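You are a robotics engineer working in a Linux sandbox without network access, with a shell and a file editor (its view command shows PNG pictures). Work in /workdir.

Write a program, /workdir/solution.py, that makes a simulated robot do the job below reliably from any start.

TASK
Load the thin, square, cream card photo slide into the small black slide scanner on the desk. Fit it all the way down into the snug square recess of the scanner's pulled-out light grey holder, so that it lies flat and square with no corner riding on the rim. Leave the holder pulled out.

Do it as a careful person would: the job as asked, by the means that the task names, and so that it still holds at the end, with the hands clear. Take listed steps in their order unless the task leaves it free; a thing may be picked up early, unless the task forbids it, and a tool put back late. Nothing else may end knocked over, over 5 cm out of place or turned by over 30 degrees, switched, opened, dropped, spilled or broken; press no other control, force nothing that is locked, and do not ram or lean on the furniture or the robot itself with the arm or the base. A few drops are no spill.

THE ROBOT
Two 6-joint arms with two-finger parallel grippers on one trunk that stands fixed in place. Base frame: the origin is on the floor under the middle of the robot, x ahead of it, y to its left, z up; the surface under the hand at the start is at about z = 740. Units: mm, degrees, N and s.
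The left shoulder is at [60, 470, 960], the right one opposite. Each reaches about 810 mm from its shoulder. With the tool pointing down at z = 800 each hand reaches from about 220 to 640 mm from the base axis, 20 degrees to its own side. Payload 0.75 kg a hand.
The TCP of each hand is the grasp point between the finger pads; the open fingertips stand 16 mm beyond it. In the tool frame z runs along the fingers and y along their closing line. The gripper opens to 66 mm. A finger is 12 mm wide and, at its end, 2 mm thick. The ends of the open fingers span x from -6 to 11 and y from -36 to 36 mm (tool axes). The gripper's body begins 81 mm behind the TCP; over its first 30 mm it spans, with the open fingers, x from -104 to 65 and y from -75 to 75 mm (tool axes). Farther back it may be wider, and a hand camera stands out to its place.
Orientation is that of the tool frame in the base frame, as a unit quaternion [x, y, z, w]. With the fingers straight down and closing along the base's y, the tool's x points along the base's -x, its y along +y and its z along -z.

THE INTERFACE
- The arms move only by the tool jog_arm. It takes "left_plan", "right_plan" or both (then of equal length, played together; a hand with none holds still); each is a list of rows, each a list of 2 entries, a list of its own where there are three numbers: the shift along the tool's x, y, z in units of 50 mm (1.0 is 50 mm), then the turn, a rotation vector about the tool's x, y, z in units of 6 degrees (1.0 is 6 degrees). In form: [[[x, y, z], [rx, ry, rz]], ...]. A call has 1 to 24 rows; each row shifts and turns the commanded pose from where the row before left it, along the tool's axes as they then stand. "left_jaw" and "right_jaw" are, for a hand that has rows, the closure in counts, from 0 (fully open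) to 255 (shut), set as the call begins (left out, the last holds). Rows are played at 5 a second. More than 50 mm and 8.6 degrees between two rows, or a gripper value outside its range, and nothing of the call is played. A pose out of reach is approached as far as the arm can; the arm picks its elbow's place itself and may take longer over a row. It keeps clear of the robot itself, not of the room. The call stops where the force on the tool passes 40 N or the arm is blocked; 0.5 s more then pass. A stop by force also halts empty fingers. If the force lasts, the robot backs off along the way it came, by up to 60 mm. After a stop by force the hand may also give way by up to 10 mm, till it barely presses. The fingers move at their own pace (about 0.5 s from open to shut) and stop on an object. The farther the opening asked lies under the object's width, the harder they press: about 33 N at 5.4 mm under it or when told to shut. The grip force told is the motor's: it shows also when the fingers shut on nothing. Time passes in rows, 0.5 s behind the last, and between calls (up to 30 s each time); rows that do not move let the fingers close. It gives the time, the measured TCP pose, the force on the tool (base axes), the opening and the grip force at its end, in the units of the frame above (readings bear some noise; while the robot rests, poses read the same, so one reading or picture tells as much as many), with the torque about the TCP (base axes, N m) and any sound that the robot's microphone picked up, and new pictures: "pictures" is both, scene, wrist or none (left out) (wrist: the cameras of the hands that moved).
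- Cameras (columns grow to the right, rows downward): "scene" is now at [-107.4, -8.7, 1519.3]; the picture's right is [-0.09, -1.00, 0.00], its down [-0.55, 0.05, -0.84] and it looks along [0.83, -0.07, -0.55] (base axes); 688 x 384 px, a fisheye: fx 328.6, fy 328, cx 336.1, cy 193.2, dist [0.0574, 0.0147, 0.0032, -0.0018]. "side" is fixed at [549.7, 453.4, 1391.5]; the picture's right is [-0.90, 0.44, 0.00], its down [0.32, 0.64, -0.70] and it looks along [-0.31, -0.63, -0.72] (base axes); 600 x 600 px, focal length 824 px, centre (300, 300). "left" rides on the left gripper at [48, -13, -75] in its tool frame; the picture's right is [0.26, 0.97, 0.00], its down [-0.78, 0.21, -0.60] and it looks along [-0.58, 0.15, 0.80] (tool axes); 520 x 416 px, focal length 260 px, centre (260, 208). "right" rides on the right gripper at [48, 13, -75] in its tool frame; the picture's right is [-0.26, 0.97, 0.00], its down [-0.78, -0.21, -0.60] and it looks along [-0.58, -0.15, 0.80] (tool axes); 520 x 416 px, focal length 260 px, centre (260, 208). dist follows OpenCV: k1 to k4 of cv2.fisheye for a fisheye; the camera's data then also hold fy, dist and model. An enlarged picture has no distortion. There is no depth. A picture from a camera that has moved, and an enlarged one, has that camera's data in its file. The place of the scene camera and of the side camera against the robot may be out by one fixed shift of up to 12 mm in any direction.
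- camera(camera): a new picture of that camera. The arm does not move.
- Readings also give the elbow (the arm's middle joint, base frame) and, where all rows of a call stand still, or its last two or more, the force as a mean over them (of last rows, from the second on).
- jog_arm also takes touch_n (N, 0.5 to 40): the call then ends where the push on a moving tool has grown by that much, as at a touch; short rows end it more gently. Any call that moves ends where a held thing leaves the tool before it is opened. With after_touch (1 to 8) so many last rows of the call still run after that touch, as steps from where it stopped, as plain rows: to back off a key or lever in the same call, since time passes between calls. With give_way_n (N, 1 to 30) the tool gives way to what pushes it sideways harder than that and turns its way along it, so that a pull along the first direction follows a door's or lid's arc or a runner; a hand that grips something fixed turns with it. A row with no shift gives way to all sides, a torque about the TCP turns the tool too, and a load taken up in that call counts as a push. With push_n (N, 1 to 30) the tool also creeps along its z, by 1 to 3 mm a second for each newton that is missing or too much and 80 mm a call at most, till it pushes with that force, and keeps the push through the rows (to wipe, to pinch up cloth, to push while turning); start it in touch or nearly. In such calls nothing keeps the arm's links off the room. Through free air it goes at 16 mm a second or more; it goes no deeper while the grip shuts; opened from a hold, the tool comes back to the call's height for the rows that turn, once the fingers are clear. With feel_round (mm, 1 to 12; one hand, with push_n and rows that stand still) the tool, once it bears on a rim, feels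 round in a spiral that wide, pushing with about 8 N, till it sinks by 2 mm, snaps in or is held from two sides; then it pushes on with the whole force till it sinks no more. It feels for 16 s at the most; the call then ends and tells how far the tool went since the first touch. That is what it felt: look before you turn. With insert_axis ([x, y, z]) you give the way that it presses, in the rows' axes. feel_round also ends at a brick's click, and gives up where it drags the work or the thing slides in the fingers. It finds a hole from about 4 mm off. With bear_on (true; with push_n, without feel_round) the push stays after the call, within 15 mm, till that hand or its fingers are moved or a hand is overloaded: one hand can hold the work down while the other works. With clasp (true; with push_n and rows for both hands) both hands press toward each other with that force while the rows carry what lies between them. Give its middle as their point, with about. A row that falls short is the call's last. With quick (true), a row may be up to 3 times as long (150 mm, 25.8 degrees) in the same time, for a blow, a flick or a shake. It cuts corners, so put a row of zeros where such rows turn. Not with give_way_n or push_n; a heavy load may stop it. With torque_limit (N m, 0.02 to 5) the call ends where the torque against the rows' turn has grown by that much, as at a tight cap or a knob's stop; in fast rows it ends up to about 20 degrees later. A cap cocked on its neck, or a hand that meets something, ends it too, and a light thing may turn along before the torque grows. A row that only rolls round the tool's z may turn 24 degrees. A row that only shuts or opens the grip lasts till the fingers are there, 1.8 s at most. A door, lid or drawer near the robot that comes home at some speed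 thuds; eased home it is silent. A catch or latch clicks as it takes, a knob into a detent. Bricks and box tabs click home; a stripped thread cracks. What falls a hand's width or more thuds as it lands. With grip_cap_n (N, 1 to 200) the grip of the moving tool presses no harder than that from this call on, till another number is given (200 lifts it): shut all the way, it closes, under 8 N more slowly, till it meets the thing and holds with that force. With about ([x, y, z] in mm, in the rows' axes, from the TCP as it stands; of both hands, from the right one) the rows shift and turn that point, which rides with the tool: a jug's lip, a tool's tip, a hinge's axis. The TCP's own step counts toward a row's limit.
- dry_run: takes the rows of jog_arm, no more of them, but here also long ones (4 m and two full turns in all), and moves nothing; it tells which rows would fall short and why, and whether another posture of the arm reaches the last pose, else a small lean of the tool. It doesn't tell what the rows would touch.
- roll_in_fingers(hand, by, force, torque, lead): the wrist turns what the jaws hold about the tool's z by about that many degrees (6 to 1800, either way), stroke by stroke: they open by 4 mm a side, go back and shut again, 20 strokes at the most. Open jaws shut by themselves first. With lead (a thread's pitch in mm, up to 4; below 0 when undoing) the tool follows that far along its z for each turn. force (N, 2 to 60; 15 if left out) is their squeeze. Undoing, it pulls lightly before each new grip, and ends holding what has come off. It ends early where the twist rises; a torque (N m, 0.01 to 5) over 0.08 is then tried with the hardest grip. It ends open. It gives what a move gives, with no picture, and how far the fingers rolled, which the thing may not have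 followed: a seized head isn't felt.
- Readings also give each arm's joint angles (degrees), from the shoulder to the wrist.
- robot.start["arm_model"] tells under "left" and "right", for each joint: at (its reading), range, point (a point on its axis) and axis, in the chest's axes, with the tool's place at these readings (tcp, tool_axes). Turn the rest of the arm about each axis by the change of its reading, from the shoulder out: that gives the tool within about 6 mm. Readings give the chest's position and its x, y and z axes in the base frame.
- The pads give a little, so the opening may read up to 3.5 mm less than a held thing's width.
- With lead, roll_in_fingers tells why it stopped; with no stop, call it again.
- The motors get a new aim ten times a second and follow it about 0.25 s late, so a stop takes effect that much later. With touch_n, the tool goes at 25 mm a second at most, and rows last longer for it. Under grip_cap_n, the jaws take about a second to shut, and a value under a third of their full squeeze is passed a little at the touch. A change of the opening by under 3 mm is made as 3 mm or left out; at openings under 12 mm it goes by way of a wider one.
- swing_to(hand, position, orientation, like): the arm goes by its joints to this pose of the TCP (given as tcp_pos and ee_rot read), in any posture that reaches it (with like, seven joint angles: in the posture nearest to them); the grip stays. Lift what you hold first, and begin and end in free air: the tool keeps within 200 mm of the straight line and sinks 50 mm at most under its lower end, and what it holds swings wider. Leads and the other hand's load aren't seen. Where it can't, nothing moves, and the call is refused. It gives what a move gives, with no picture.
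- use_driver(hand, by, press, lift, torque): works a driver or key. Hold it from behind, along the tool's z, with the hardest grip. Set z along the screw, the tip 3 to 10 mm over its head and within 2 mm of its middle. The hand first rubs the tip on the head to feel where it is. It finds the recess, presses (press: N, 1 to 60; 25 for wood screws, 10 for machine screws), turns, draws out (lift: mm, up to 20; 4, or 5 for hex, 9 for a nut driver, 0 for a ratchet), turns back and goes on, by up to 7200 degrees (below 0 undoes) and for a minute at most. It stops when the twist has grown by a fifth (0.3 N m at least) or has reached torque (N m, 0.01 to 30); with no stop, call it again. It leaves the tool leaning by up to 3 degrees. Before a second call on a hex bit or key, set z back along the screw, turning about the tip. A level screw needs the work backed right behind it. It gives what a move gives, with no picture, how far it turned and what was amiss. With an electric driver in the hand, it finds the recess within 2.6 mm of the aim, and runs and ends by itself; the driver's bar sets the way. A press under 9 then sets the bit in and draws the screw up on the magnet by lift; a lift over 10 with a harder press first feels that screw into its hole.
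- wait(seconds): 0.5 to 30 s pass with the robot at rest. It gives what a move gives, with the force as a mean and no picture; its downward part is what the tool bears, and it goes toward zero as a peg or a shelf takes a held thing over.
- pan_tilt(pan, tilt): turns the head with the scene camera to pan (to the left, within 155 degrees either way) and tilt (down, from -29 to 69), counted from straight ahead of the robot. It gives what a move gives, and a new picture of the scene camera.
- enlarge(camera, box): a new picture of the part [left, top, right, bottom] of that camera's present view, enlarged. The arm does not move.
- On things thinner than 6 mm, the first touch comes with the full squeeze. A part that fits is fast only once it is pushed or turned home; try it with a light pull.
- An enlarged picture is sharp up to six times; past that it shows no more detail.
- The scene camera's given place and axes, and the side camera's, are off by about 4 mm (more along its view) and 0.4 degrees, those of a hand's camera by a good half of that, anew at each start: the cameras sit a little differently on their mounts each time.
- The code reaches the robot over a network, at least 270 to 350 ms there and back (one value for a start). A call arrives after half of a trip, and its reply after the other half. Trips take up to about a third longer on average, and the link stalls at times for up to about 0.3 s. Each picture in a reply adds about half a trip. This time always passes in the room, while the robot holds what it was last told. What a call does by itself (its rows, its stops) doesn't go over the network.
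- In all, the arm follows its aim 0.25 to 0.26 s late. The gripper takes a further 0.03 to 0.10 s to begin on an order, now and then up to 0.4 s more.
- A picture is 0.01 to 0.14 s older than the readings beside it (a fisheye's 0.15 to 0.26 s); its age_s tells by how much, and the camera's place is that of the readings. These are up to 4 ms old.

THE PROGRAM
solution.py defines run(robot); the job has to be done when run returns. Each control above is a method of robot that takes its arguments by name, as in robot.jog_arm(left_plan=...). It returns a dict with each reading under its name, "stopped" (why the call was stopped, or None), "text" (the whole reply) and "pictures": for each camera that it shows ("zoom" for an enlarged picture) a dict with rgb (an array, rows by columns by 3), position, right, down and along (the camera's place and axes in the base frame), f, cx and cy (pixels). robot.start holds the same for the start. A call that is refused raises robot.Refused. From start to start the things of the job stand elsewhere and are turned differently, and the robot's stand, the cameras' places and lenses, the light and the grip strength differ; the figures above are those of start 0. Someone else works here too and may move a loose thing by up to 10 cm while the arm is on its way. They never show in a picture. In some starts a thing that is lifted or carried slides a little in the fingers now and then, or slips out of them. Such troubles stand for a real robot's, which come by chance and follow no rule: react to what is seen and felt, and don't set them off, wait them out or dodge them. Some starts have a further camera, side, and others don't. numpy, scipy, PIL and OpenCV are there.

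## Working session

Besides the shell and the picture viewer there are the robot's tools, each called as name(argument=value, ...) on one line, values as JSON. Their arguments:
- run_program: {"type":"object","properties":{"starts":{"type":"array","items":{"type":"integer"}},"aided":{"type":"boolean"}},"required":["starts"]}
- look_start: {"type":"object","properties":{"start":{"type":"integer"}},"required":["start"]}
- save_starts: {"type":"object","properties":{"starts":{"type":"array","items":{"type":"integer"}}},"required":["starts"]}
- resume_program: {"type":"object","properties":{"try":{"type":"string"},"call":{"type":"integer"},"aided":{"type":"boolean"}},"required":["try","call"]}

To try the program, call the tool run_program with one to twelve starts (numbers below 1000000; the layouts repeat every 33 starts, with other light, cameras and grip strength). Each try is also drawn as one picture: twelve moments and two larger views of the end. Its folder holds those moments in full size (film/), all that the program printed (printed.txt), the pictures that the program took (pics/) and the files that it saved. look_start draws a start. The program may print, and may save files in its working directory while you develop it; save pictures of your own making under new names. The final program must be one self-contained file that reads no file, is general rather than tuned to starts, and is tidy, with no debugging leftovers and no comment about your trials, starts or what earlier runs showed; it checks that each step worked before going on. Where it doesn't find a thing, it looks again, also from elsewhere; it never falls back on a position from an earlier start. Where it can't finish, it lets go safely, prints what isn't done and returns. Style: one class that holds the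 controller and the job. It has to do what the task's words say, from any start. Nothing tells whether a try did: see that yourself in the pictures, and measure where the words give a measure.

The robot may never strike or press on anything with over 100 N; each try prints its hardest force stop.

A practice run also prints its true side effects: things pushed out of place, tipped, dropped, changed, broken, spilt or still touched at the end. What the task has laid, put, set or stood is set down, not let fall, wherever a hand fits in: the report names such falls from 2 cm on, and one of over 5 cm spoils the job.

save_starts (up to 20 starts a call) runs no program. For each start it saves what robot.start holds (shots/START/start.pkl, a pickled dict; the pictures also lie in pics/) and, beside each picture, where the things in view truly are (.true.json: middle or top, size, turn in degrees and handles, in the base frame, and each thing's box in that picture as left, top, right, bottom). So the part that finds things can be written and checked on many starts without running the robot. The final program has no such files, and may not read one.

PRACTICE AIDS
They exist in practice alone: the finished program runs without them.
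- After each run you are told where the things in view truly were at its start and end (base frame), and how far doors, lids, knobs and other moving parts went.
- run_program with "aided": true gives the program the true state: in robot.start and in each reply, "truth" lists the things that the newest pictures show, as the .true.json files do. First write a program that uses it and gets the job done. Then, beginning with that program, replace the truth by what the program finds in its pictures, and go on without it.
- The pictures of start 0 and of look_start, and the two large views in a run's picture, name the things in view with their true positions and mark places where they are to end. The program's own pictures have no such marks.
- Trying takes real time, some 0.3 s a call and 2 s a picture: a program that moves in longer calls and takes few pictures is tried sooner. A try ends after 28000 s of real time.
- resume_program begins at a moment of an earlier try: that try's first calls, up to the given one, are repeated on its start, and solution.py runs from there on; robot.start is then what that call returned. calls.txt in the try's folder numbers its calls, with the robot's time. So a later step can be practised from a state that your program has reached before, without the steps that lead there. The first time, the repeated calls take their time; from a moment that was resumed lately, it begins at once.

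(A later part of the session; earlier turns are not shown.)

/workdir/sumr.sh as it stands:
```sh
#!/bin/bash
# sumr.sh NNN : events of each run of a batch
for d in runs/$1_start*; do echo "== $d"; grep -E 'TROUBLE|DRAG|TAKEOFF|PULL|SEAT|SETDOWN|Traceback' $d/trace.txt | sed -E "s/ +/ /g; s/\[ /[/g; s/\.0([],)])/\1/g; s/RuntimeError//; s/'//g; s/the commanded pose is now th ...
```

```bash
cd /workdir && ./sumr.sh 025 170
```

```text
== runs/025_start14
 23.5 DRAG right [2.5 -11.9 0. 50.8 0. 0. ] 26 [-10.4 -59.1 0. 0. 0. 0. ]
 75.0 SETDOWN right [315. -15. 741.6 -2.2 0. 0. ]
 130.4 SEAT [-1.2 0.7 3.8 -0.7 1.1 -0.1] pushed -1.7 ([430, 53, 765], 178, 0, [763, 766])
== runs/025_start16
 30.5 TROUBLE (the slide is no longer where it was) [step, fetch, close_in] ([341, -133, 741], -51, 0, [740, 743])
 55.9 SETDOWN left [300. -60. 747.8 -0.8 0. 0. ]
 115.9 SEAT [-1.1 0.2 3.7 0.4 0.5 0.1] pushed -1.6 ([430, 53, 765], -1, 0, [763, 766])
== runs/025_start17
 40.3 SETDOWN left [285. 210. 744.7 15. 0. 0. ]
 94.3 SEAT [-0.1 -0.9 3.2 0.4 2. 0.5] pushed -1.0 ([269, 338, 765], 136, 0, [763, 766])
== runs/025_start27
 28.0 TROUBLE (the slide is no longer where it was) [step, fetch, close_in] ([283, 28, 741], -85, 0, [740, 743])
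 71.1 SEAT [-0.3 -0.3 3.4 0.2 2.2 0.4] pushed -0.4 ([269, 339, 765], -45, 0, [763, 766])
== runs/025_start29
 40.8 TROUBLE (stopped in row 7 (left hand): the held thing left the tool; ) [step, fetch, load, carry, move, move, play, play] ([410, 7, 741], -24, 0, [740, 743])
 57.6 SEAT None pushed 0.0 ([410, 7, 741], -24, 0, [740, 743])
 86.4 TROUBLE (stopped in row 10 (left hand): the held thing left the tool; ) [step, fetch, load, carry, move, move, play, play] ([484, 48, 772], -1, 0, [771, 774])
 103.6 SEAT [-48.5 -2. 11.2 -1. 0.5 0.1] pushed 0.0 ([484, 48, 772], -1, 0, [771, 774])
 103.6 TAKEOFF [-48.5 -2. 11.2 -1. 0.5 0.1]
 108.4 SEAT [-49. -2. 11. -1. 0.2 0.4] pushed 0.6 ([484, 48, 772], -1, 0, [771, 774])
 110.5 SEAT [-49. -1.8 10.5 -1.2 -0.1 0.2] pushed 0.7 ([484, 48, 772], -1, 0, [771, 774])
 120.0 SETDOWN left [420. 60. 742.8 1.9 0. 0. ]
 143.2 TROUBLE (the slide is no longer where it was) [step, fetch, close_in] ([448, 100, 741], -1, 0, [740, 743])
 151.2 DRAG left [-4. -14.9 0. 178.9 0. 0. ] 10 [-46. 38.6 0. 0. 0. 0. ]
 216.8 SEAT [-1.9 -0.6 4. 0.3 0.9 0. ] pushed -0.1 ([530, 51, 765], 0, 0, [763, 766])
== runs/025_start5
 21.5 DRAG left [0.2 11. 0. -86.9 0. 0. ] 10 [-30. -52. 0. 0. 0. 0.]
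 40.9 TROUBLE (stopped in row 9 (left hand): the force on the tool passed its limit at 40 N (the readings are from after the stop); the commanded pose [step, fetch, drag,
 129.7 DRAG left [16.1 16.3 0. -136.8 0. 0. ] 41 [-10.4 59.1 0. 0. 0. 0. ]
 139.1 TROUBLE (the slide is no longer where it was) [step, fetch, drag, drag, close_in] ([458, 61, 741], -89, 0, [740, 743])
 234.4 TROUBLE (the fingers cannot get at the slide) [step, fetch] ([458, 61, 741], -89, 0, [740, 743])
 339.5 TROUBLE (the slide was not found) [step, fetch, find_slide] ([458, 61, 741], -89, 0, [740, 743])
 381.2 TROUBLE (the fingers cannot get at the slide) [step, fetch] ([458, 61, 741], -89, 0, [740, 743])
 466.3 DRAG left [18.6 15. 0. -96.4 0. 0. ] 41 [-10.4 59.1 0. 0. 0. 0. ]
 476.8 TROUBLE (the slide is no longer where it was) [step, fetch, drag, drag, close_in] ([458, 61, 741], -89, 0, [740, 743])
 565.2 TROUBLE (the fingers cannot get at the slide) [step, fetch] ([458, 61, 741], -89, 0, [740, 743])
 658.2 SEAT None pushed 0.0 ([458, 61, 741], -89, 0, [740, 743])
 745.1 DRAG left [16.1 16.3 0. -136.7 0. 0. ] 34 [-10.4 59.1 0. 0. 0. 0. ]
 754.2 TROUBLE (the slide is no longer where it was) [step, fetch, drag, drag, close_in] ([458, 61, 741], -89, 0, [740, 743])
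 850.0 SEAT None pushed 0.0 ([458, 61, 741], -89, 0, [740, 743])
```

```bash
cd /workdir && wc -l core.py dev.py && sed -n 1,420p core.py
```

```text
 1144 core.py
   80 dev.py
 1224 total
"""Loads the photo slide into the recess of the slide scanner's pulled-out holder.

A pose is the vector (x, y, z, yaw, pitch, roll) in mm and degrees.  A hand's pose is that of the
middle between its fingertips; with all angles zero the fingers point down and close along y.
"""
from itertools import chain, product
from types import SimpleNamespace

import cv2
import numpy as np
from scipy.ndimage import gaussian_filter1d, map_coordinates
from scipy.spatial.transform import Rotation

HANDS = ("left", "right")
JOINTS = [0, 1, 3, 4, 5, 6]               # the six of the seven readings that move
DOWN = np.diag([-1.0, 1.0, -1.0])         # tool axes of a hand that points down
TIP = np.array([3.7, 0.0, 16.0])          # middle of the fingertips in the tool frame
OPEN = 66.0
# Degrees by which a joint's command has to lead, against friction and sag, to turn it down (row 0) or up (row 1).
LEAD = np.array([[-0.11, -0.25, -0.68, -0.2, -0.26, -0.18], [0.11, 0.45, 0.09, 0.05, 0.1, 0.2]])
SHOULDER_LEAD = np.array([4.72e-3, 1.46e-3])    # what each mm of reach takes off the shoulder's lead
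PLATE_FRONT, PLATE_TOP = 184.0, 830.0     # the plate that bears the arms, with a margin
BULGES = np.array([[x, side * y, z] for side in (-1, 1) for x, y, z in (   # the hand's corners that meet it first
    (-44, 28, 84), (-44, 28, 104), (-15, 71, 90), (-15, 71, 116), (15, 71, 90), (70, 50, 100), (70, 50, 130))])
DESK_Z = 740.0
TRAVEL_Z = DESK_Z + 160.0                 # fingertips this high pass over the scanner
SLIDE_HALF, SLIDE_THICK = 25.0, 2.8
MOUNT_SPOTS = [(x, y) for x in (-19, -11, 0, 11, 19) for y in (-19, -15, 0, 15, 19)    # off the film
               if abs(x) > 17 or y]
SQUEEZE = 14.0                            # N, light enough for the slide's card mount
LEANS = (10, 2, 18, -6, 26, -14, 34, -22, 41)   # degrees by which the fingers may point forward, the best first
MOST_STEPS = 16
GREY, WARM = 0, 1                         # channels in which edges are sought: brightness, red less blue

# The holder's frame has its origin in the middle of the tray and x towards the scanner.
TRAY_HEIGHT = 23.0                        # of that origin above the desk
RECESS = np.array([32.0, 29.0])           # half sizes
FLOOR_Z, RIM_Z, TAB_Z = 0.4, 4.5, 7.1
SCANNER_BOX = ((40, -55, -23), (150, 55, 92))
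HOLDER_BOXES = (((-38, -36, -5), (38, 36, RIM_Z)), ((-74, -21, -4), (-36, 21, TAB_Z)))


class SlideLoader:
    """The arm controller, the vision and the job."""

    def __init__(self, robot):
        self.robot = robot
        self.now = robot.start
        self.arms = {hand: self.make_arm(hand) for hand in HANDS}
        self.holder_parts = [self.rounded_box(-38.1, 38.1, 36.0, -3.9, 3.9, 11.0, 2.5),
                             self.rounded_box(-73.3, -36.4, 20.7, -3.0, 7.1, 3.9, 3.8)]
        self.slide = SimpleNamespace(name="slide", outline=self.slide_outline, height=SLIDE_THICK,
                                     box=(-25, 25, 25), turns=(0, 90, 180, 270), reversed_edge=0.5)
        self.holder = SimpleNamespace(name="holder", outline=self.holder_outline, height=TRAY_HEIGHT,
                                      box=(-74, 38, 36), turns=(0,), reversed_edge=0.0)
        self.hull = np.vstack([self.finger_points(OPEN), BULGES])
        self.troubled = False              # whether the last action went wrong
        self.loader = None                 # the hand that reaches the holder
        self.lean = None                   # by how much its fingers have to point forward there
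        self.holder_pose = None
        self.holder_out = None             # its pose as it was found, pulled out
        self.holder_skew = None
        self.holder_in_doubt = True
        self.clutter = np.zeros((0, 2))    # places on the desk that are not bare
        self.hint = None                   # where the slide was last known to be
        self.start_views = [self.make_view(picture, name if name in HANDS else None)
                            for name, picture in robot.start["pictures"].items()]

    # ------------------------------------------------------------------ geometry

    @staticmethod
    def turn(axis_angle):
        return cv2.Rodrigues(np.asarray(axis_angle, float))[0]

    @staticmethod
    def rotvec(matrix):
        return Rotation.from_matrix(matrix).as_rotvec()

    @staticmethod
    def axes(pose):
        return Rotation.from_euler("ZYX", pose[3:], degrees=True).as_matrix()

    @staticmethod
    def as_pose(position, axes):
        return np.r_[position, Rotation.from_matrix(axes).as_euler("ZYX", degrees=True)]

    @staticmethod
    def wrap(angle, period=360.0):
        return (angle + period / 2) % period - period / 2

    def place(self, pose, points):
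        """Points given in the frame of a pose, in the base frame."""
        return np.asarray(points, float) @ self.axes(pose).T + pose[:3]

    def compose(self, pose, local):
        return self.as_pose(self.place(pose, local[:3]), self.axes(pose) @ self.axes(local))

    def relative(self, pose, other):
        axes = self.axes(pose)
        return self.as_pose((other[:3] - pose[:3]) @ axes, axes.T @ self.axes(other))

    @staticmethod
    def rounded_box(x0, x1, half_y, z0, z1, corner, edge):
        """Surface points of a box with rounded corners and edges."""
        around, up = np.meshgrid(np.radians(np.linspace(0, 90, 6)), np.radians(np.linspace(-90, 90, 10)))
        radius = corner - edge + edge * np.cos(up)
        z = np.where(up > 0, z1 - edge, z0 + edge) + edge * np.sin(up)
        quarters = [np.stack([x + sx * radius * np.cos(around), sy * (half_y - corner + radius * np.sin(around)), z], -1)
                    for x, sx in ((x0 + corner, -1), (x1 - corner, 1)) for sy in (-1, 1)]
        return np.reshape(quarters, (-1, 3))

    # ------------------------------------------------------------------ kinematics

    def make_arm(self, hand):
        start = self.robot.start
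        model = start["arm_model"][hand]
        chest_axes, chest = np.array(start["chest axes"]).T, np.array(start["chest position"])
        axis = np.array(model["axis"])[JOINTS] @ chest_axes.T
        tcp, tool = self.read_tool(hand)
        picture = start["pictures"].get(hand) or self.robot.camera(camera=hand)["pictures"][hand]
        return SimpleNamespace(
            zero=np.array(model["at"])[JOINTS], limits=np.array(model["range"])[JOINTS],
            point=np.array(model["point"])[JOINTS] @ chest_axes.T + chest,
            axis=axis / np.linalg.norm(axis, axis=1)[:, None],
            tcp=chest_axes @ model["tcp"] + chest,
            tool=Rotation.from_matrix(chest_axes @ np.array(model["tool_axes"]).T).as_matrix(),
            command=(tcp, tool), calibrated=False, parked=False,
            held=None,                     # the slide's pose in the hand's frame while it is held
            bare_spot=None,                # where that slide can be laid down if something goes wrong
            skew=np.eye(3),                # turns the tool's axes as read into the true ones
            told_mount=(picture["position"] - tcp) @ tool, mount=(picture["position"] - tcp) @ tool,
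            mount_axes=tool.T @ self.picture_axes(picture),
            size=picture["rgb"].shape[1::-1], lens=(picture["f"], picture["cx"], picture["cy"]))

    def forward(self, hand, angles):
        """TCP, tool axes and Jacobian at these joint angles."""
        arm = self.arms[hand]
        axes, shift, joint_axes, joint_points = np.eye(3), np.zeros(3), [], []
        for axis, point, angle in zip(arm.axis, arm.point, np.radians(angles - arm.zero)):
            joint_axes.append(axes @ axis)
            joint_points.append(axes @ point + shift)
            step = self.turn(axis * angle)
            shift, axes = shift + axes @ (point - step @ point), axes @ step
        tcp = axes @ arm.tcp + shift
        jacobian = np.vstack([np.cross(joint_axes, tcp - np.array(joint_points)).T, np.transpose(joint_axes)])
        return tcp, axes @ arm.tool, jacobian

    def inverse(self, hand, tcp, tool, seed):
        """Joint angles near the seed for this TCP and these tool axes, or None."""
        angles = np.array(seed, float)
        for _ in range(40):
            at, axes, jacobian = self.forward(hand, angles)
            step = np.degrees(np.linalg.lstsq(jacobian, np.r_[tcp - at, self.rotvec(tool @ axes.T)], rcond=None)[0])
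            size = np.abs(step).max()
            angles += step * min(1.0, 15.0 / (size + 1e-9))
            if size < 1e-3:
                return angles
        return None

    def read_tool(self, hand):
        return np.array(self.now[hand + "_tcp_pos"]), Rotation.from_quat(self.now[hand + "_ee_rot"]).as_matrix()

    def read_joints(self, hand):
        told = np.array(self.now[hand + "_joint angles"])[JOINTS]
        fine = self.inverse(hand, *self.read_tool(hand), told)
        return told if fine is None else fine

    def hand_pose(self, hand, tool=None):
        tcp, axes = tool or self.read_tool(hand)
        axes = self.arms[hand].skew @ axes
        return self.as_pose(tcp + axes @ TIP, axes @ DOWN)

    def tool_for(self, hand, pose):
        """The TCP and tool axes that are read when the hand has this pose."""
        axes = self.axes(pose) @ DOWN
        return pose[:3] - axes @ TIP, self.arms[hand].skew.T @ axes

    def joints_for(self, hand, pose, seed=None, least_elbow=22.0):
        """Joint angles for a hand pose, or None where it is out of reach."""
        arm = self.arms[hand]
        tcp, tool = self.tool_for(hand, pose)
        _, shoulder, elbow, _, wrist, _ = arm.point
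        if (np.linalg.norm(tcp + tool @ arm.tool.T @ (wrist - arm.tcp) - shoulder)
                > np.linalg.norm(elbow - shoulder) + np.linalg.norm(wrist - elbow)):
            return None
        if seed is None:
            out = tcp - arm.point[0]
            heading = np.degrees(np.arctan2(out[1], out[0]))
            seed = [heading * arm.axis[0][2], 25.0, 85.0, 0.0, 70.0, self.wrap(heading - pose[3]) * arm.axis[0][2]]
        angles = self.inverse(hand, tcp, tool, seed)
        if angles is None or angles[2] < least_elbow:
            return None
        return angles if np.all((angles > arm.limits[:, 0] + 4) & (angles < arm.limits[:, 1] - 2)) else None

    # ------------------------------------------------------------------ motion

    def swing(self, hand, pose):
        """A move through free air that also makes the commanded pose known."""
        tcp, tool = self.tool_for(hand, pose)
        self.now = self.robot.swing_to(hand=hand, position=tcp.tolist(),
                                       orientation=Rotation.from_matrix(tool).as_quat().tolist())
        self.arms[hand].command, self.arms[hand].parked = (tcp, tool), False

    def play(self, hand, targets, rest=2, **options):
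        """Sends commanded tool poses as rows, followed by some rows of rest."""
        arm = self.arms[hand]
        rows, arm.parked = [], False
        for tcp, tool in targets:
            parts = int(max(np.linalg.norm(tcp - arm.command[0]) / 48,
                            np.degrees(np.linalg.norm(self.rotvec(arm.command[1].T @ tool))) / 8.3)) + 1
            for left in range(parts, 0, -1):
                at, axes = arm.command
                shift, twist = (tcp - at) @ axes / left, self.rotvec(axes.T @ tool) / left
                rows.append([(shift / 50).tolist(), (np.degrees(twist) / 6).tolist()])
                arm.command = (at + axes @ shift, axes @ self.turn(twist))
        rows += [[[0, 0, 0], [0, 0, 0]]] * rest
        for first in range(0, len(rows), 24):
            self.now = self.robot.jog_arm(**{hand + "_plan": rows[first:first + 24]}, **options)
            trouble = self.now["stopped"] or next((key for key in self.now if "out of reach" in key), None)
            if trouble:
                arm.command = self.resting_command(hand)
                raise RuntimeError(trouble)

    def leads(self, hand, angles):
        leads = LEAD.copy()
        leads[:, 1] -= SHOULDER_LEAD * abs(self.forward(hand, angles)[2][2, 1])
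        return leads

    def resting_command(self, hand):
        """The commanded tool pose under which the arm stays where it is without bearing on anything."""
        angles = self.read_joints(hand)
        return self.forward(hand, angles + self.leads(hand, angles).mean(axis=0))[:2]

    def move(self, hand, *poses, pace=25.0, leeway=12.0):
        """Moves along straight lines at a pace in mm a row, leading each joint by its friction and sag."""
        at, angles = self.hand_pose(hand), self.read_joints(hand)
        lead = self.inverse(hand, *self.arms[hand].command, angles) - angles
        targets = []
        for pose in poses:
            change = np.r_[pose[:3] - at[:3], self.wrap(pose[3:] - at[3:])]
            steps = int(max(np.linalg.norm(change[:3]) / pace, np.abs(change[3:]).max() / min(6.0, pace / 3))) + 1
            for share in np.arange(1, steps + 1) / steps:
                ahead = self.joints_for(hand, at + share * change, angles, least_elbow=14.0)
                if ahead is None:
                    raise RuntimeError(f"the {hand} hand cannot reach {np.round(pose)}")
                down, up = self.leads(hand, ahead)
                lead, angles = np.select([ahead < angles - 0.01, ahead > angles + 0.01], [down, up], lead), ahead
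                targets.append(self.forward(hand, angles + lead)[:2])
            at = pose
        self.play(hand, targets)
        if np.linalg.norm(self.hand_pose(hand)[:3] - at[:3]) > leeway:
            raise RuntimeError(f"the {hand} hand did not get to {np.round(at)}")

    def touch_down(self, hand, pose, doubt):
        """Lowers the hand until the soft arm stays behind on what it should meet at a pose, within a doubt (mm)."""
        aim = pose - [0, 0, 4.0, 0, 0, 0]
        self.move(hand, aim, pace=4.0, leeway=doubt + 10.0)
        while self.hand_pose(hand)[2] - aim[2] < 3.0:
            aim[2] -= 3.0
            if aim[2] < pose[2] - doubt - 4.0:
                raise RuntimeError(f"the {hand} hand met nothing where it should have")
            tcp, tool = self.arms[hand].command
            self.play(hand, [(tcp - [0, 0, 3.0], tool)])

    def set_jaw(self, hand, opening, rest=5):
        closure = int(np.clip(round(255 * (1 - opening / OPEN)), 0, 255))
        self.play(hand, [self.resting_command(hand)], rest=rest, grip_cap_n=SQUEEZE, **{hand + "_jaw": closure})

    def grips_slide(self, hand):
        return abs(self.now[hand + "_grip_width"] - 2 * SLIDE_HALF) < 2.5 and self.now[hand + "_gripper_force"] > 1.5

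    def rise(self, hand):
        """Takes the hand straight up to where it can pass over the scanner."""
        tcp, tool = self.read_tool(hand)
        arm = self.arms[hand]
        if tcp[2] < TRAVEL_Z - 20:
            start, axes = arm.command
            lift = np.array([0, 0, TRAVEL_Z + 25 - tcp[2]])
            inward = (arm.point[0] - tcp) * [0.04, 0.04, 0]
            self.play(hand, [(start + share * lift + share ** 3 * inward, axes) for share in np.linspace(0.1, 1, 10)])

    def travel(self, hand, pose):
        """Takes an empty hand over everything on the desk to a high pose, with the other hand out of the way."""
        self.park(HANDS[1 - HANDS.index(hand)])
        self.rise(hand)
        self.swing(hand, pose)

    def park(self, hand):
        arm = self.arms[hand]
        if not arm.parked:
            self.rise(hand)
            self.swing(hand, np.array([340.0, 0.8 * arm.point[0][1], 990.0, 0, 0, 0]))
            arm.parked = True

    # ------------------------------------------------------------------ pictures

    @staticmethod
    def picture_axes(picture):
        return Rotation.from_matrix(np.transpose([picture["right"], picture["down"], picture["along"]])).as_matrix()

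    def make_view(self, picture, hand=None):
        """A picture with its camera; a hand's camera is placed by what is known of that hand's errors."""
        view = SimpleNamespace(rgb=picture["rgb"], position=np.array(picture["position"], float),
                               axes=self.picture_axes(picture), dist=picture.get("dist"), hand=hand,
                               focal=np.array([picture["f"], picture.get("fy", picture["f"])]),
                               centre=np.array([picture["cx"], picture["cy"]]) - 0.5)
        colour = view.rgb.astype(np.float32)
        view.channels = (cv2.GaussianBlur(colour.mean(axis=2), (0, 0), 0.7),
                         cv2.GaussianBlur(colour[..., 0] - colour[..., 2], (0, 0), 1.0))
        view.hidden = np.zeros(colour.shape[:2], np.uint8)
        if hand:
            arm = self.arms[hand]
            tool = view.axes @ arm.mount_axes.T
            view.tool = (view.position - tool @ arm.told_mount, tool)
            view.pose = self.hand_pose(hand, view.tool)
            view.position, view.axes = view.tool[0] + arm.skew @ tool @ arm.mount, arm.skew @ view.axes
            view.opening = self.now[hand + "_grip_width"]
            for side in (-1, 1):
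                self.hide(view, self.place(view.pose, self.finger_corners(side, view.opening, 60.0, 1.5)))
        return view

    def hide(self, view, points):
        hull = cv2.convexHull(np.round(self.project(view, points)).astype(np.int32))
        cv2.fillConvexPoly(view.hidden, hull, 1)

    def hide_holder(self, view, holder):
        """Marks the part of a view in which the holder covers the desk."""
        for low, high in HOLDER_BOXES:
            corners = self.place(holder, list(product(*zip(np.subtract(low, 2), np.add(high, 2)))))
            if np.all((corners - view.position) @ view.axes[:, 2] > 30):
                self.hide(view, corners)

    @staticmethod
    def project(view, points):
        local = (np.asarray(points, float) - view.position) @ view.axes
        flat = local[..., :2] / np.maximum(local[..., 2:], 1.0)
        if view.dist is not None:
            radius = np.linalg.norm(flat, axis=-1, keepdims=True) + 1e-9
            angle = np.arctan(radius)
            flat = flat / radius * angle * np.polyval([*view.dist[::-1], 1.0], angle ** 2)
        return flat * view.focal + view.centre

    def wide_view(self, hand):
        return self.make_view(self.robot.camera(camera=hand)["pictures"][hand], hand)

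    def close_up(self, hand, points):
        """An enlarged view of the part of the hand camera's picture that shows these points."""
        arm = self.arms[hand]
        tcp, tool = self.read_tool(hand)
        tool = arm.skew @ tool
        camera = SimpleNamespace(position=tcp + tool @ arm.mount, axes=tool @ arm.mount_axes, dist=None,
                                 focal=arm.lens[0], centre=np.array(arm.lens[1:]))
        pixels, size = self.project(camera, points), np.array(arm.size)
        low, high = np.clip(pixels.min(axis=0), 0, size), np.clip(pixels.max(axis=0), 0, size)
        span = size * np.clip(((high - low) / size).max(), 0.25, 1.0)
        corner = np.clip((low + high - span) / 2, 0, size - span)
        box = [int(v) for v in np.r_[corner, corner + span]]
        return self.make_view(self.robot.enlarge(camera=hand, box=box)["pictures"]["zoom"], hand)

    # ------------------------------------------------------------------ outlines
    # An outline gives points in the frame of a thing, the normals in the picture that lead from them
    # to the brighter (or warmer) side, the channel of each and its weight in a fit.

    @staticmethod
    def finger_corners(side, opening, length, margin=0.0):
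        """Corners of the wedge of one finger in the hand's frame."""
        return np.array([[x * (4.65 + margin + 0.21 * up), side * (opening / 2 + out), up - margin]
                         for up in (0.0, length) for x in (-1, 1) for out in (-margin, 2.7 + margin + 0.41 * up)])

    def lines_outline(self, view, pose, lines):
        """The outline made of straight lines: (start, end, way to the bright side, points, channel, weight)."""
        parts = []
        for start, end, bright, count, channel, weight in lines:
            first, last, aside = self.project(view, self.place(pose, [start, end, np.add(start, bright)]))
            normal = np.array([last[1] - first[1], first[0] - last[0]]) / (np.linalg.norm(last - first) + 1e-9)
            parts.append((np.linspace(start, end, count), np.tile(normal * np.sign(normal @ (aside - first)), (count, 1)),
                          np.full(count, channel), np.full(count, weight)))
        return [np.concatenate(column) for column in zip(*parts)]

    def fingers_outline(self, view, pose):
        lines = []
        for side in (-1, 1):
            corners = self.finger_corners(side, view.opening, 20.0)
            for a, b, bright in ((1, 5, (-1, side, -1)), (0, 2, (0, 0, -1)), (2, 6, (1, -side, 0))):
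                inset = 0.12 * (corners[b] - corners[a])
                lines.append((corners[a] + inset, corners[b] - inset, bright, 14, GREY, 1.0))
        return self.lines_outline(view, pose, lines)

    def slide_outline(self, view, pose):
        """The mount's edges and those of the blue part of its picture, about the middle of the upper face."""
        camera = (view.position - pose[:3]) @ self.axes(pose)
        lines = [((-15, -11.25, 0), (15, -11.25, 0), (0, -1, 0), 18, WARM, 1.0),
                 ((-15, -0.7, 0), (3, -0.7, 0), (0, -1, 0), 10, WARM, 0.3),
                 ((-16.9, -10, 0), (-16.9, 4.5, 0), (-1, 0, 0), 12, WARM, 1.0),
                 ((16.9, -10, 0), (16.9, 4.5, 0), (1, 0, 0), 12, WARM, 1.0)]
        for out in np.array([[1.0, 0, 0], [0, 1.0, 0], [-1.0, 0, 0], [0, -1.0, 0]]):
            # Where a side face shows, either of its two edges may be the stronger one.
            side_shows = camera @ out > SLIDE_HALF + 0.1 * camera[2]
            middle = out * SLIDE_HALF - [0, 0, SLIDE_THICK / 2 if side_shows else 0.4]
            along = 22.5 * np.cross([0, 0, 1.0], out)
            lines.append((middle - along, middle + along, -out, 24, GREY, 0.15 if side_shows else 1.0))
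        return self.lines_outline(view, pose, lines)

    def holder_outline(self, view, pose):
        """The silhouette of the tray and its tab."""
        hulls = []
        for part in self.holder_parts:
            pixels = self.project(view, self.place(pose, part)).astype(np.float32)
            order = cv2.convexHull(pixels, returnPoints=False)[:, 0]
            order = np.r_[order, order[0]]
            hulls.append((part[order], pixels[order]))
        points, normals = [], []
        for (corners, pixels), (_, other) in zip(hulls, hulls[::-1]):
            length = np.r_[0, np.cumsum(np.linalg.norm(np.diff(corners[:, :2], axis=0), axis=1) + 1e-6)]
            gap = 0.02 * np.ptp(other, axis=0).max()
            for along in np.arange(0, length[-1], 1.8):
                i = np.searchsorted(length, along, "right") - 1
                share = (along - length[i]) / (length[i + 1] - length[i])
                step = pixels[i + 1] - pixels[i]
                if cv2.pointPolygonTest(other, (pixels[i] + share * step).tolist(), True) < -gap:
```

```bash
cd /workdir && sed -n 420,800p core.py
```

```text
                if cv2.pointPolygonTest(other, (pixels[i] + share * step).tolist(), True) < -gap:
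                    points.append(corners[i] + share * (corners[i + 1] - corners[i]))
                    normals.append(np.array([-step[1], step[0]]) / (np.linalg.norm(step) + 1e-9))
        return np.reshape(points, (-1, 3)), np.reshape(normals, (-1, 2)), np.full(len(points), GREY), np.ones(len(points))

    # ------------------------------------------------------------------ measuring

    @staticmethod
    def visible(view, pixels):
        height, width = view.hidden.shape
        column, row = np.round(pixels[..., 0]).astype(int), np.round(pixels[..., 1]).astype(int)
        inside = (column >= 2) & (column < width - 2) & (row >= 2) & (row < height - 2)
        return inside & (view.hidden[np.clip(row, 0, height - 1), np.clip(column, 0, width - 1)] == 0)

    @staticmethod
    def sample(image, pixels):
        return map_coordinates(image, [pixels[..., 1], pixels[..., 0]], order=1, mode="nearest")

    def fit(self, view, outline, guess, spread, reaches=(3.5, 2.0, 1.2, 0.9), reversed_edge=0.0):
        """Fits an outline to the edges of a view, looking for them within ever smaller reaches (mm).

        The pose is held near the guess by the spread of each of its parts.  The result tells which share
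        of the outline is in sight, which share of that lies on an edge, and the same for its coloured edges.
        """
        pose, spread = np.array(guess, float), np.asarray(spread, float)
        scale = view.focal[0] / max((pose[:3] - view.position) @ view.axes[:, 2], 30.0)
        noise = max(0.2 * scale, 0.4)
        for reach in reaches:
            points, normals, channels, weights = outline(view, pose)
            width = max(reach * scale, 2.0)
            offsets = np.linspace(-width, width, int(8 * width) + 1)
            across = self.project(view, self.place(pose, points))[:, None] + offsets[:, None] * normals[:, None]
            seen = self.visible(view, across[:, [0, len(offsets) // 2, -1]]).all(axis=1)
            if seen.sum() < 15:
                return SimpleNamespace(pose=pose, seen=0.0, support=0.0, colour=0.0)
            points, normals, channels, weights, across = (a[seen] for a in (points, normals, channels, weights, across))
            along = 1.5 * normals[:, None, ::-1] * [1, -1]
            profile = np.choose(channels[:, None], [np.mean([self.sample(image, across + k * along) for k in (-1, 0, 1)], 0)
                                                    for image in view.channels])
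            rise = 4 * gaussian_filter1d(profile, 3.0, axis=1, order=1, mode="nearest")
            rise = np.maximum(rise, -reversed_edge * (channels[:, None] == GREY) * rise)
            best = (rise * np.exp(-0.5 * (offsets / width) ** 2)).argmax(axis=1)
            rows = np.arange(len(best))
            edges, trust = across[rows, best], np.clip((rise[rows, best] - 1.0) / 2.0, 0.0, 1.0)

            def misses(at):
                return np.sum((self.project(view, self.place(at, points)) - edges) * normals, axis=1)

            slopes = np.transpose([(misses(pose + 0.01 * e) - misses(pose)) / 0.01 for e in np.eye(6)])
            for cutoff in np.geomspace(max(width / 2, noise), max(width / 5, noise), 5):
                miss, cutoffs = misses(pose), cutoff / np.sqrt(weights)
                weight = trust / (1 + (miss / cutoffs) ** 2) ** 2 / (3 * cutoffs) ** 2
                pose -= np.linalg.solve(slopes.T * weight @ slopes + np.diag(spread ** -2.0),
                                        slopes.T * weight @ miss + (pose - guess) / spread ** 2)
        good = (np.abs(misses(pose)) < 2 * noise / np.sqrt(weights)) & (trust > 0.4)
        colour = good[channels == WARM].mean() if np.sum(channels == WARM) > 7 else 1.0
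        return SimpleNamespace(pose=pose, seen=seen.mean(), support=good.mean(), colour=colour, edges=edges, good=good)

    def from_above(self, view, image, z, middle, half, cell):
        """An image of a view redrawn on a level plane, and where that plane is in sight."""
        steps = np.arange(-half, half + 1) * cell
        x, y = np.meshgrid(middle[0] + steps, middle[1] + steps)
        pixels = self.project(view, np.stack([x, y, np.full_like(x, z)], -1)).astype(np.float32)
        scale = view.focal[0] / np.linalg.norm(np.r_[middle[:2], z] - view.position)
        smooth = cv2.GaussianBlur(image, (0, 0), max(0.4 * cell * scale, 0.3))
        flat = cv2.remap(smooth, pixels[..., 0], pixels[..., 1], cv2.INTER_LINEAR, borderMode=cv2.BORDER_REPLICATE)
        return flat, cv2.erode(self.visible(view, pixels).astype(np.uint8), np.ones((3, 3))) > 0

    def match(self, view, thing, middle, radius, yaws, cell, count=1):
        """Scores and flat poses, within a radius of a point, at which an outline best lies on a view's edges."""
        inner, half = int(radius / cell), int((radius + 85) / cell)
        slopes = []
        for image, faint in zip(view.channels, (2.0, 1.0)):
            flat, seen = self.from_above(view, image, middle[2], middle, half, cell)
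            slope = np.stack(np.gradient(cv2.GaussianBlur(flat, (0, 0), 1.0))[::-1], -1)
            slopes.append(slope * (seen / (np.linalg.norm(slope, axis=-1) + faint))[..., None])
        agreement = {}
        for sector in range(24):
            way = np.array([np.cos(sector * np.pi / 12), np.sin(sector * np.pi / 12)], np.float32)
            for channel, slope in enumerate(slopes):
                lead = slope @ way
                agreement[channel, sector] = np.maximum(lead, -0.5 * thing.reversed_edge * lead) if channel == GREY else lead
        above = SimpleNamespace(position=np.array([0, 0, 2000.0]), axes=DOWN @ np.diag([-1.0, -1, 1]), dist=None,
                                focal=2000.0, centre=np.zeros(2))
        points, normals, channels, _ = (a[::2] for a in thing.outline(above, np.zeros(6)))
        bearings = np.degrees(np.arctan2(-normals[:, 1], normals[:, 0]))
        scores = []
        for yaw in yaws:
            corners = np.round(points @ self.turn([0, 0, np.radians(yaw)]).T / cell).astype(int) + half - inner
            sectors = np.round((bearings + yaw) / 15).astype(int) % 24
            scores.append(sum(agreement[channel, sector][row:row + 2 * inner + 1, column:column + 2 * inner + 1]
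                              for (column, row, _), channel, sector in zip(corners, channels, sectors)))
        best_yaw, score = np.argmax(scores, axis=0), np.max(scores, axis=0) / len(points)
        found = []
        for _ in range(count):
            row, column = np.unravel_index(score.argmax(), score.shape)
            spot = middle[:2] + (np.array([column, row]) - inner) * cell
            found.append((score[row, column], np.r_[spot, middle[2], self.wrap(yaws[best_yaw[row, column]]), 0, 0]))
            cv2.circle(score, (int(column), int(row)), int(min(25, radius / 3) / cell), -1.0, -1)
        return found

    def spot(self, view, thing, middle, radius):
        """Places where a thing may be in a wide view, however it is turned, each with a score."""
        found = []
        for score, guess in self.match(view, thing, np.r_[middle[:2], DESK_Z + thing.height], radius,
                                       np.arange(0, 360, 6), 3.0, count=3):
            if score > 0.3:
                result = self.fit(view, thing.outline, guess, [15, 15, 15, 8, 3, 3], (6.0, 4.0, 2.5, 1.5))
                if result.seen > 0.35 and result.support > 0.6:
                    found.append((score * result.support, result.pose))
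        return sorted(found, key=lambda entry: -entry[0])

    def locate(self, view, thing, guess, slack, tilt, twist=15, least_seen=0.22):
        """The fit of a thing expected within a slack (mm), a tilt and a twist (degrees) of a guess, or None."""
        yaws = np.add.outer(thing.turns, guess[3] + np.arange(-twist, twist + 1, 3)).ravel()
        spread = [10, 10, min(slack, 15), 10, tilt, tilt]
        results = []
        for _, start in self.match(view, thing, guess[:3], slack, yaws, 1.5, count=2) + [(0, guess)]:
            result = self.fit(view, thing.outline, start, spread, reversed_edge=thing.reversed_edge)
            if result.support < 0.85:
                again = self.fit(view, thing.outline, start, spread, (8.0, 5.0, 3.5, 2.0, 1.2, 0.9), thing.reversed_edge)
                result = max(result, again, key=lambda r: r.support * r.seen)
            if result.seen > least_seen and result.support > 0.6 and result.colour > 0.3:
                results.append(result)
                if result.support > 0.85:
                    break
        return max(results, key=lambda r: r.support, default=None)

    def footprint(self, thing, pose, margin):
        x0, x1, half_y = thing.box
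        return self.place(pose, [[x, y, 0] for x in (x0 - margin, x1 + margin) for y in (-half_y - margin, half_y + margin)])

    def level(self, view, pose):
        """Corrects the hand's skew by a thing that is known to lie level, and gives that thing's true pose."""
        fix = self.turn(np.cross(self.axes(pose)[:, 2], [0, 0, 1.0]))
        self.arms[view.hand].skew = fix @ self.arms[view.hand].skew
        wrist = view.tool[0]
        view.position, view.axes = wrist + fix @ (view.position - wrist), fix @ view.axes
        view.pose = self.hand_pose(view.hand, view.tool)
        return self.as_pose(wrist + fix @ (pose[:3] - wrist), fix @ self.axes(pose)) * [1, 1, 1, 1, 0, 0]

    def measure(self, hand, thing, guess, slack, tilt, twist=15, below=None):
        """The pose of a thing that lies level, perhaps partly below the holder, from an enlarged view; or None."""
        view = self.close_up(hand, self.footprint(thing, guess, slack))
        if below is not None:
            self.hide_holder(view, below)
        result = self.locate(view, thing, guess, slack, tilt, twist)
        return None if result is None else self.level(view, result.pose)

    def calibrate(self, hand):
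        """Finds where the hand's camera sits against the open fingertips, unless that is known."""
        arm = self.arms[hand]
        if arm.calibrated or self.now[hand + "_grip_width"] < OPEN - 2:
            return
        view = self.close_up(hand, self.place(self.hand_pose(hand), [[x, y, 0] for x in (-16, 16) for y in (-48, 48)]))
        view.hidden[:] = 0
        points, normals, _, _ = self.fingers_outline(view, view.pose)
        shifts = np.mgrid[-7.5:7.6:0.75, -7.5:7.6:0.75, -7.5:7.6:1.5].reshape(3, -1).T
        pixels = self.project(view, self.place(view.pose, points) + shifts[:, None])
        image, step = np.log(view.channels[GREY] + 10), 0.008 * view.focal[0] * normals
        contrast = np.minimum(self.sample(image, pixels + step) - self.sample(image, pixels - step), 0.4)
        guess = view.pose + np.r_[shifts[contrast.mean(axis=1).argmax()], 0, 0, 0]
        result = self.fit(view, self.fingers_outline, guess, [3, 3, 3, 1e-3, 1e-3, 1e-3], (1.5, 1.0, 0.7))
        if result.support > 0.75:
            arm.mount = arm.mount - (result.pose - view.pose)[:3] @ self.axes(view.pose) @ DOWN
            arm.calibrated = True

    def note_clutter(self, view, slide):
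        """Notes where, around the slide, a view shows something more colourful than the bare desk."""
        half, cell = 70, 5.0
        flat, seen = self.from_above(view, view.rgb.astype(np.float32), DESK_Z + 7, slide, half, cell)
        tint = flat / (flat.sum(axis=2, keepdims=True) + 60)
        tint -= tint.mean(axis=2, keepdims=True)
        rows, columns = np.nonzero(seen & (np.linalg.norm(tint - np.median(tint[seen], axis=0), axis=2) > 0.15))
        places = slide[:2] + (np.stack([columns, rows], 1) - half) * cell
        self.clutter = places[np.linalg.norm(places - slide[:2], axis=1) > 32]

    # ------------------------------------------------------------------ planning

    def above(self, thing, lean, back=0.0, lift=0.0, turn=0.0, short=0.0):
        """The hand's pose over a thing: short of it, lifted, turned, leaning and drawn back along the fingers."""
        pose = self.compose(thing, np.array([-short, 0, lift, turn, -lean, 0]))
        return self.compose(pose, np.array([0, 0, back, 0, 0, 0]))

    def meets_robot(self, hand, pose):
        """Whether the hand would meet the plate that bears the arms, or the foot of its own arm."""
        tcp, tool = self.tool_for(hand, pose)
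        x, _, z = np.vstack([self.place(pose, self.hull), tcp + (self.hull @ DOWN + TIP) @ tool.T]).T
        return np.min(x + 2.5 * np.maximum(z - PLATE_TOP, 0)) < PLATE_FRONT or self.stretch(hand, pose) < 190

    def stretch(self, hand, pose):
        return np.linalg.norm(pose[:2] - self.arms[hand].point[0][:2])

    def reach(self, hand, *poses):
        """How far the elbow stays bent at the worst of these poses; 0 if one is out of reach."""
        elbows = []
        for pose in poses:
            angles = None if self.meets_robot(hand, pose) else self.joints_for(hand, pose)
            if angles is None or abs(angles[5]) > 160:
                return 0.0
            elbows.append(angles[2])
        return min(elbows)

    def stand_off(self, hand, pose, most):
        """The pose drawn back from the scanner by as much, up to a most (mm), as this hand can do."""
        for short in np.linspace(most, 0, 5):
            drawn_back = pose - np.r_[short * self.axes(self.holder_pose)[:, 0], 0, 0, 0]
            if self.reach(hand, drawn_back):
                break
        return drawn_back

    def finger_points(self, opening):
        return np.vstack([np.linspace(*self.finger_corners(side, opening, 80.0).reshape(2, 4, 3), 17).reshape(-1, 3)
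                          for side in (-1, 1)])

    def hand_points(self, opening, backs=(0,)):
        """Points on the parts of the hand that could meet something, in its frame, as it is drawn back by these."""
        plates = [np.mgrid[x0:x1:10j, -half:half:12j, z:z:1j].reshape(3, -1).T
                  for x0, x1, half, z in ((-30, 35, 75, 92), (30, 108, 35, 97), (-62, -30, 28, 78))]
        points = np.vstack([self.finger_points(opening), *plates])
        return np.vstack([points + [0, 0, back] for back in backs])

    def clearance(self, points, holder, boxes=(SCANNER_BOX, *HOLDER_BOXES)):
        """The least distance of these points from the scanner and its holder."""
        local = (points - holder[:3]) @ self.axes(holder)
        return min(np.linalg.norm(local - np.clip(local, *box), axis=-1).min() for box in boxes)

    def at_holder(self, slide):
        """Whether the slide is up at the holder rather than on the desk."""
        return slide[2] > DESK_Z + 17 and self.clearance(slide[:3], self.holder_pose, HOLDER_BOXES) < 45

    def clutter_distance(self, points):
        if not len(self.clutter):
            return np.inf
        return np.linalg.norm(self.clutter[:, None] - np.atleast_2d(points)[:, :2], axis=-1).min()

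    def best_approaches(self, hand, slide, holder, choices, opening, least_room, least_elbow):
        """Yields those choices (cost, aim, lean) by which this hand gets its fingertips to the slide, the best first.

        An aim is the pose, in the slide's frame, at which the fingertips are to arrive.
        """
        backs = (0, 10, 20, 35, 50, 75, 100)
        body = self.hand_points(opening, backs)
        boxes = [SCANNER_BOX] if self.at_holder(slide) else [SCANNER_BOX, *HOLDER_BOXES]
        options = []
        for cost, aim, lean in choices:
            pose = self.above(self.compose(slide, aim), lean, lift=-SLIDE_THICK)
            points = self.place(pose, body)
            room = min(self.clearance(points, holder, boxes), self.clutter_distance(points[body[:, 2] < 6]))
            if room > least_room and abs(pose[3]) < 100:
                options.append((cost + abs(pose[3]) / 45 + max(0, 22 - room) / 3, pose, aim, lean))
        reachable = []
        for cost, pose, aim, lean in sorted(options, key=lambda option: option[0]):
            poses = pose + np.outer(backs, np.r_[self.axes(pose)[:, 2], 0, 0, 0])
            elbow = self.reach(hand, *poses)
            if elbow > least_elbow:
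                cramped = any(self.meets_robot(hand, pose - [8, 0, 0, 0, 0, 0]) for pose in poses)
                reachable.append((cost + max(0, 55 - elbow) / 6 + 2 * cramped, aim, lean))
            if len(reachable) == 10:
                break
        return [option[1:] for option in sorted(reachable, key=lambda option: option[0])]

    def plan_grasp(self, hand, slide, holder, leans, least_elbow, opening=OPEN):
        """The best aim and lean with which this hand can pinch the slide and lift it straight up, or None."""
        face = self.place(slide, np.mgrid[-25:25:11j, -25:25:11j, 0:1].reshape(3, -1).T) * [1, 1, 0] + [0, 0, holder[2]]
        if not self.at_holder(slide) and self.clearance(face, holder) < 8:
            return None
        choices = [(abs(lean - leans[0]) / 8, np.array([0, 0, 0, turn, 0, 0.0]), lean)
                   for turn in self.slide.turns for lean in leans]
        return next(iter(self.best_approaches(hand, slide, holder, choices, opening, 7, least_elbow)), None)

    def plan_drag(self, hand, slide, holder):
        """An aim and a lean for this hand's shut fingertips and a shift that takes the slide into the open, or None."""
        def freedom(shift):
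            spot = slide + shift
            return min(self.clearance(spot[:3], holder), self.clutter_distance(spot), spot[0] - PLATE_FRONT,
                       720 - self.stretch(hand, spot))

        ways = [np.array([np.cos(angle), np.sin(angle), 0, 0, 0, 0]) for angle in np.radians(np.arange(0, 360, 20))]
        shifts = sorted((60 * way for way in ways), key=lambda shift: -freedom(shift) - freedom(shift / 2))[:3]
        # The aim puts the lowest edge of the leaning fingertips on a spot of the mount.
        choices = [(abs(lean - LEANS[0]) / 8 + max(abs(x), abs(y)) / 1.2 + min(abs(x), abs(y)) / 8,
                    self.compose(np.array([x, y, 0, yaw - slide[3], 0, 0]), np.r_[4.0 * np.sign(lean), np.zeros(5)]), lean)
                   for x, y in MOUNT_SPOTS for yaw in (0, 40, -40, 80, -80) for lean in LEANS]
        body = self.hand_points(0.0)
        for (aim, lean), shift in product(self.best_approaches(hand, slide, holder, choices, 0.0, 3, 24), shifts):
            path = self.above(self.compose(slide, aim), lean) + np.outer([0, 0.3, 0.6, 1], shift)
            room = [self.clearance(self.place(pose, body), holder) for pose in path]
            if min(room) > min(room[0] - 1, 15) and self.reach(hand, *path[1:]) > 24:
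                return aim, lean, shift
        return None

    def plan_loading(self, hand, holder, least_elbow):
        """The best lean with which this hand reaches into the recess, or None."""
        for margin, lean in product((12, 0), (*range(12, 37, 3), 9, 6)):
            pose = self.above(holder, lean)
            if self.reach(hand, pose, pose + [-margin, 0, 20, 0, 0, 0]) > least_elbow:
                return lean
        return None

    def plan_staging(self, hand, slide, holder, lean):
        """A bare spot between the slide and the holder where this hand can lay it for the loading hand."""
        yaw = np.clip(holder[3], -15, 15)
        spots = [np.array([x, y, DESK_Z + SLIDE_THICK, yaw, 0, 0]) for x in range(240, 521, 15) for y in range(-300, 301, 15)]
        spots.sort(key=lambda spot: np.linalg.norm((spot - slide)[:2]) + 1.2 * np.linalg.norm((spot - holder)[:2]))
        body = self.hand_points(OPEN)
        for spot in spots:
            lay, take = (self.above(spot, angle, lift=-SLIDE_THICK) for angle in (lean, self.lean))
            if (self.relative(holder, spot)[0] < -50 and self.clutter_distance(spot) > 75
                    and min(self.clearance(self.place(pose, body), holder) for pose in (lay, take)) > 35
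                    and self.reach(self.loader, take, take - [25, 0, 0, 0, 0, 0]) > 56
                    and self.reach(hand, lay, lay - [10, 0, 0, 0, 0, 0]) > 46):
                return spot
        raise RuntimeError("there is no spot that both hands reach")

    def vantage(self, hand, place, yaw, lean):
        """A high pose from which this hand's camera looks at a place, if it can be with this yaw and lean; or None."""
        out = place[:2] - self.arms[hand].point[0][:2]
        heading = np.degrees(np.arctan2(out[1], out[0]))
        lean = np.interp(place[0], [190, 240], [-24, max(lean, 8)])       # keeps the plate out of the way
        for yaw, lean in product((yaw, heading / 2, heading), (lean, lean + 8, 16, 24, 32, 40)):
            pose = self.above(np.r_[place[:2], DESK_Z, yaw, 0, 0], lean, (TRAVEL_Z - DESK_Z) / np.cos(np.radians(lean)))
            if self.reach(hand, pose) > 36:
                return pose
        return None

    # ------------------------------------------------------------------ searching

    def survey(self, with_start):
        """Yields ever more views of the desk: those of the start, of the head, and of the hands from many places."""
        if with_start:
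            yield self.start_views
        for hand in HANDS:
            self.park(hand)
        self.now = self.robot.pan_tilt(pan=0, tilt=52)
        scene = self.make_view(self.now["pictures"]["scene"])
        views = [scene]
        for y in (-170, 230):
            corners = self.project(scene, [[x, y + side, DESK_Z] for x in (180, 700) for side in (-260, 260)])
            box = np.clip([corners.min(axis=0), corners.max(axis=0)], 0, scene.hidden.shape[::-1])
            views.append(self.make_view(self.robot.enlarge(camera="scene", box=box.astype(int).ravel().tolist())["pictures"]["zoom"]))
        yield views
        for x, lean in ((300.0, -22.0), (320.0, 0.0), (450.0, 8.0)):
            for hand, ys in (("left", (120, 280, 440)), ("right", (-20, -180, -340))):
                for y in ys:
                    pose = np.array([x, y, 940.0, 0, -lean, 0])
                    if self.reach(hand, pose) > 25:
                        self.travel(hand, pose)
                        yield [self.wide_view(hand)]

    def candidates(self, thing, with_start):
        """Yields places where a thing seems to be, the likeliest of each round of views first."""
        for views in self.survey(with_start):
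            found = [entry for view in views for entry in self.spot(view, thing, np.array([420.0, 50.0]), 500)]
            tried = []
            for _, pose in sorted(found, key=lambda entry: -entry[0]):
                if len(tried) < 3 and all(np.linalg.norm((pose - other)[:2]) > 70 for other in tried):
                    tried.append(pose)
                    yield pose

    def find_holder(self):
        """Finds the holder, chooses the hand that is to load it and measures it with that hand."""
        for guess in self.candidates(self.holder, with_start=self.holder_pose is None):
            guess = guess * [1, 1, 0, 1, 0, 0] + [0, 0, DESK_Z + TRAY_HEIGHT, 0, 0, 0]
            hand = min(HANDS, key=lambda hand: self.stretch(hand, guess))
            lean = self.plan_loading(hand, guess, 30)
            if lean and self.visit_holder(hand, guess, lean):
                return
        raise RuntimeError("the scanner's holder was not found")

    def visit_holder(self, hand, guess, lean):
        pose = self.above(guess, lean + 3, back=150, short=25)
        if not self.reach(hand, pose):
            return False
        self.travel(hand, pose)
        self.calibrate(hand)
        sightings = self.spot(self.wide_view(hand), self.holder, guess, 130)
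        holder = self.measure(hand, self.holder, sightings[0][1], 15, 5.0) if sightings else None
        for back in (80, 35):
            lean = None if holder is None else self.plan_loading(hand, holder, 38)
            if lean is None:
```

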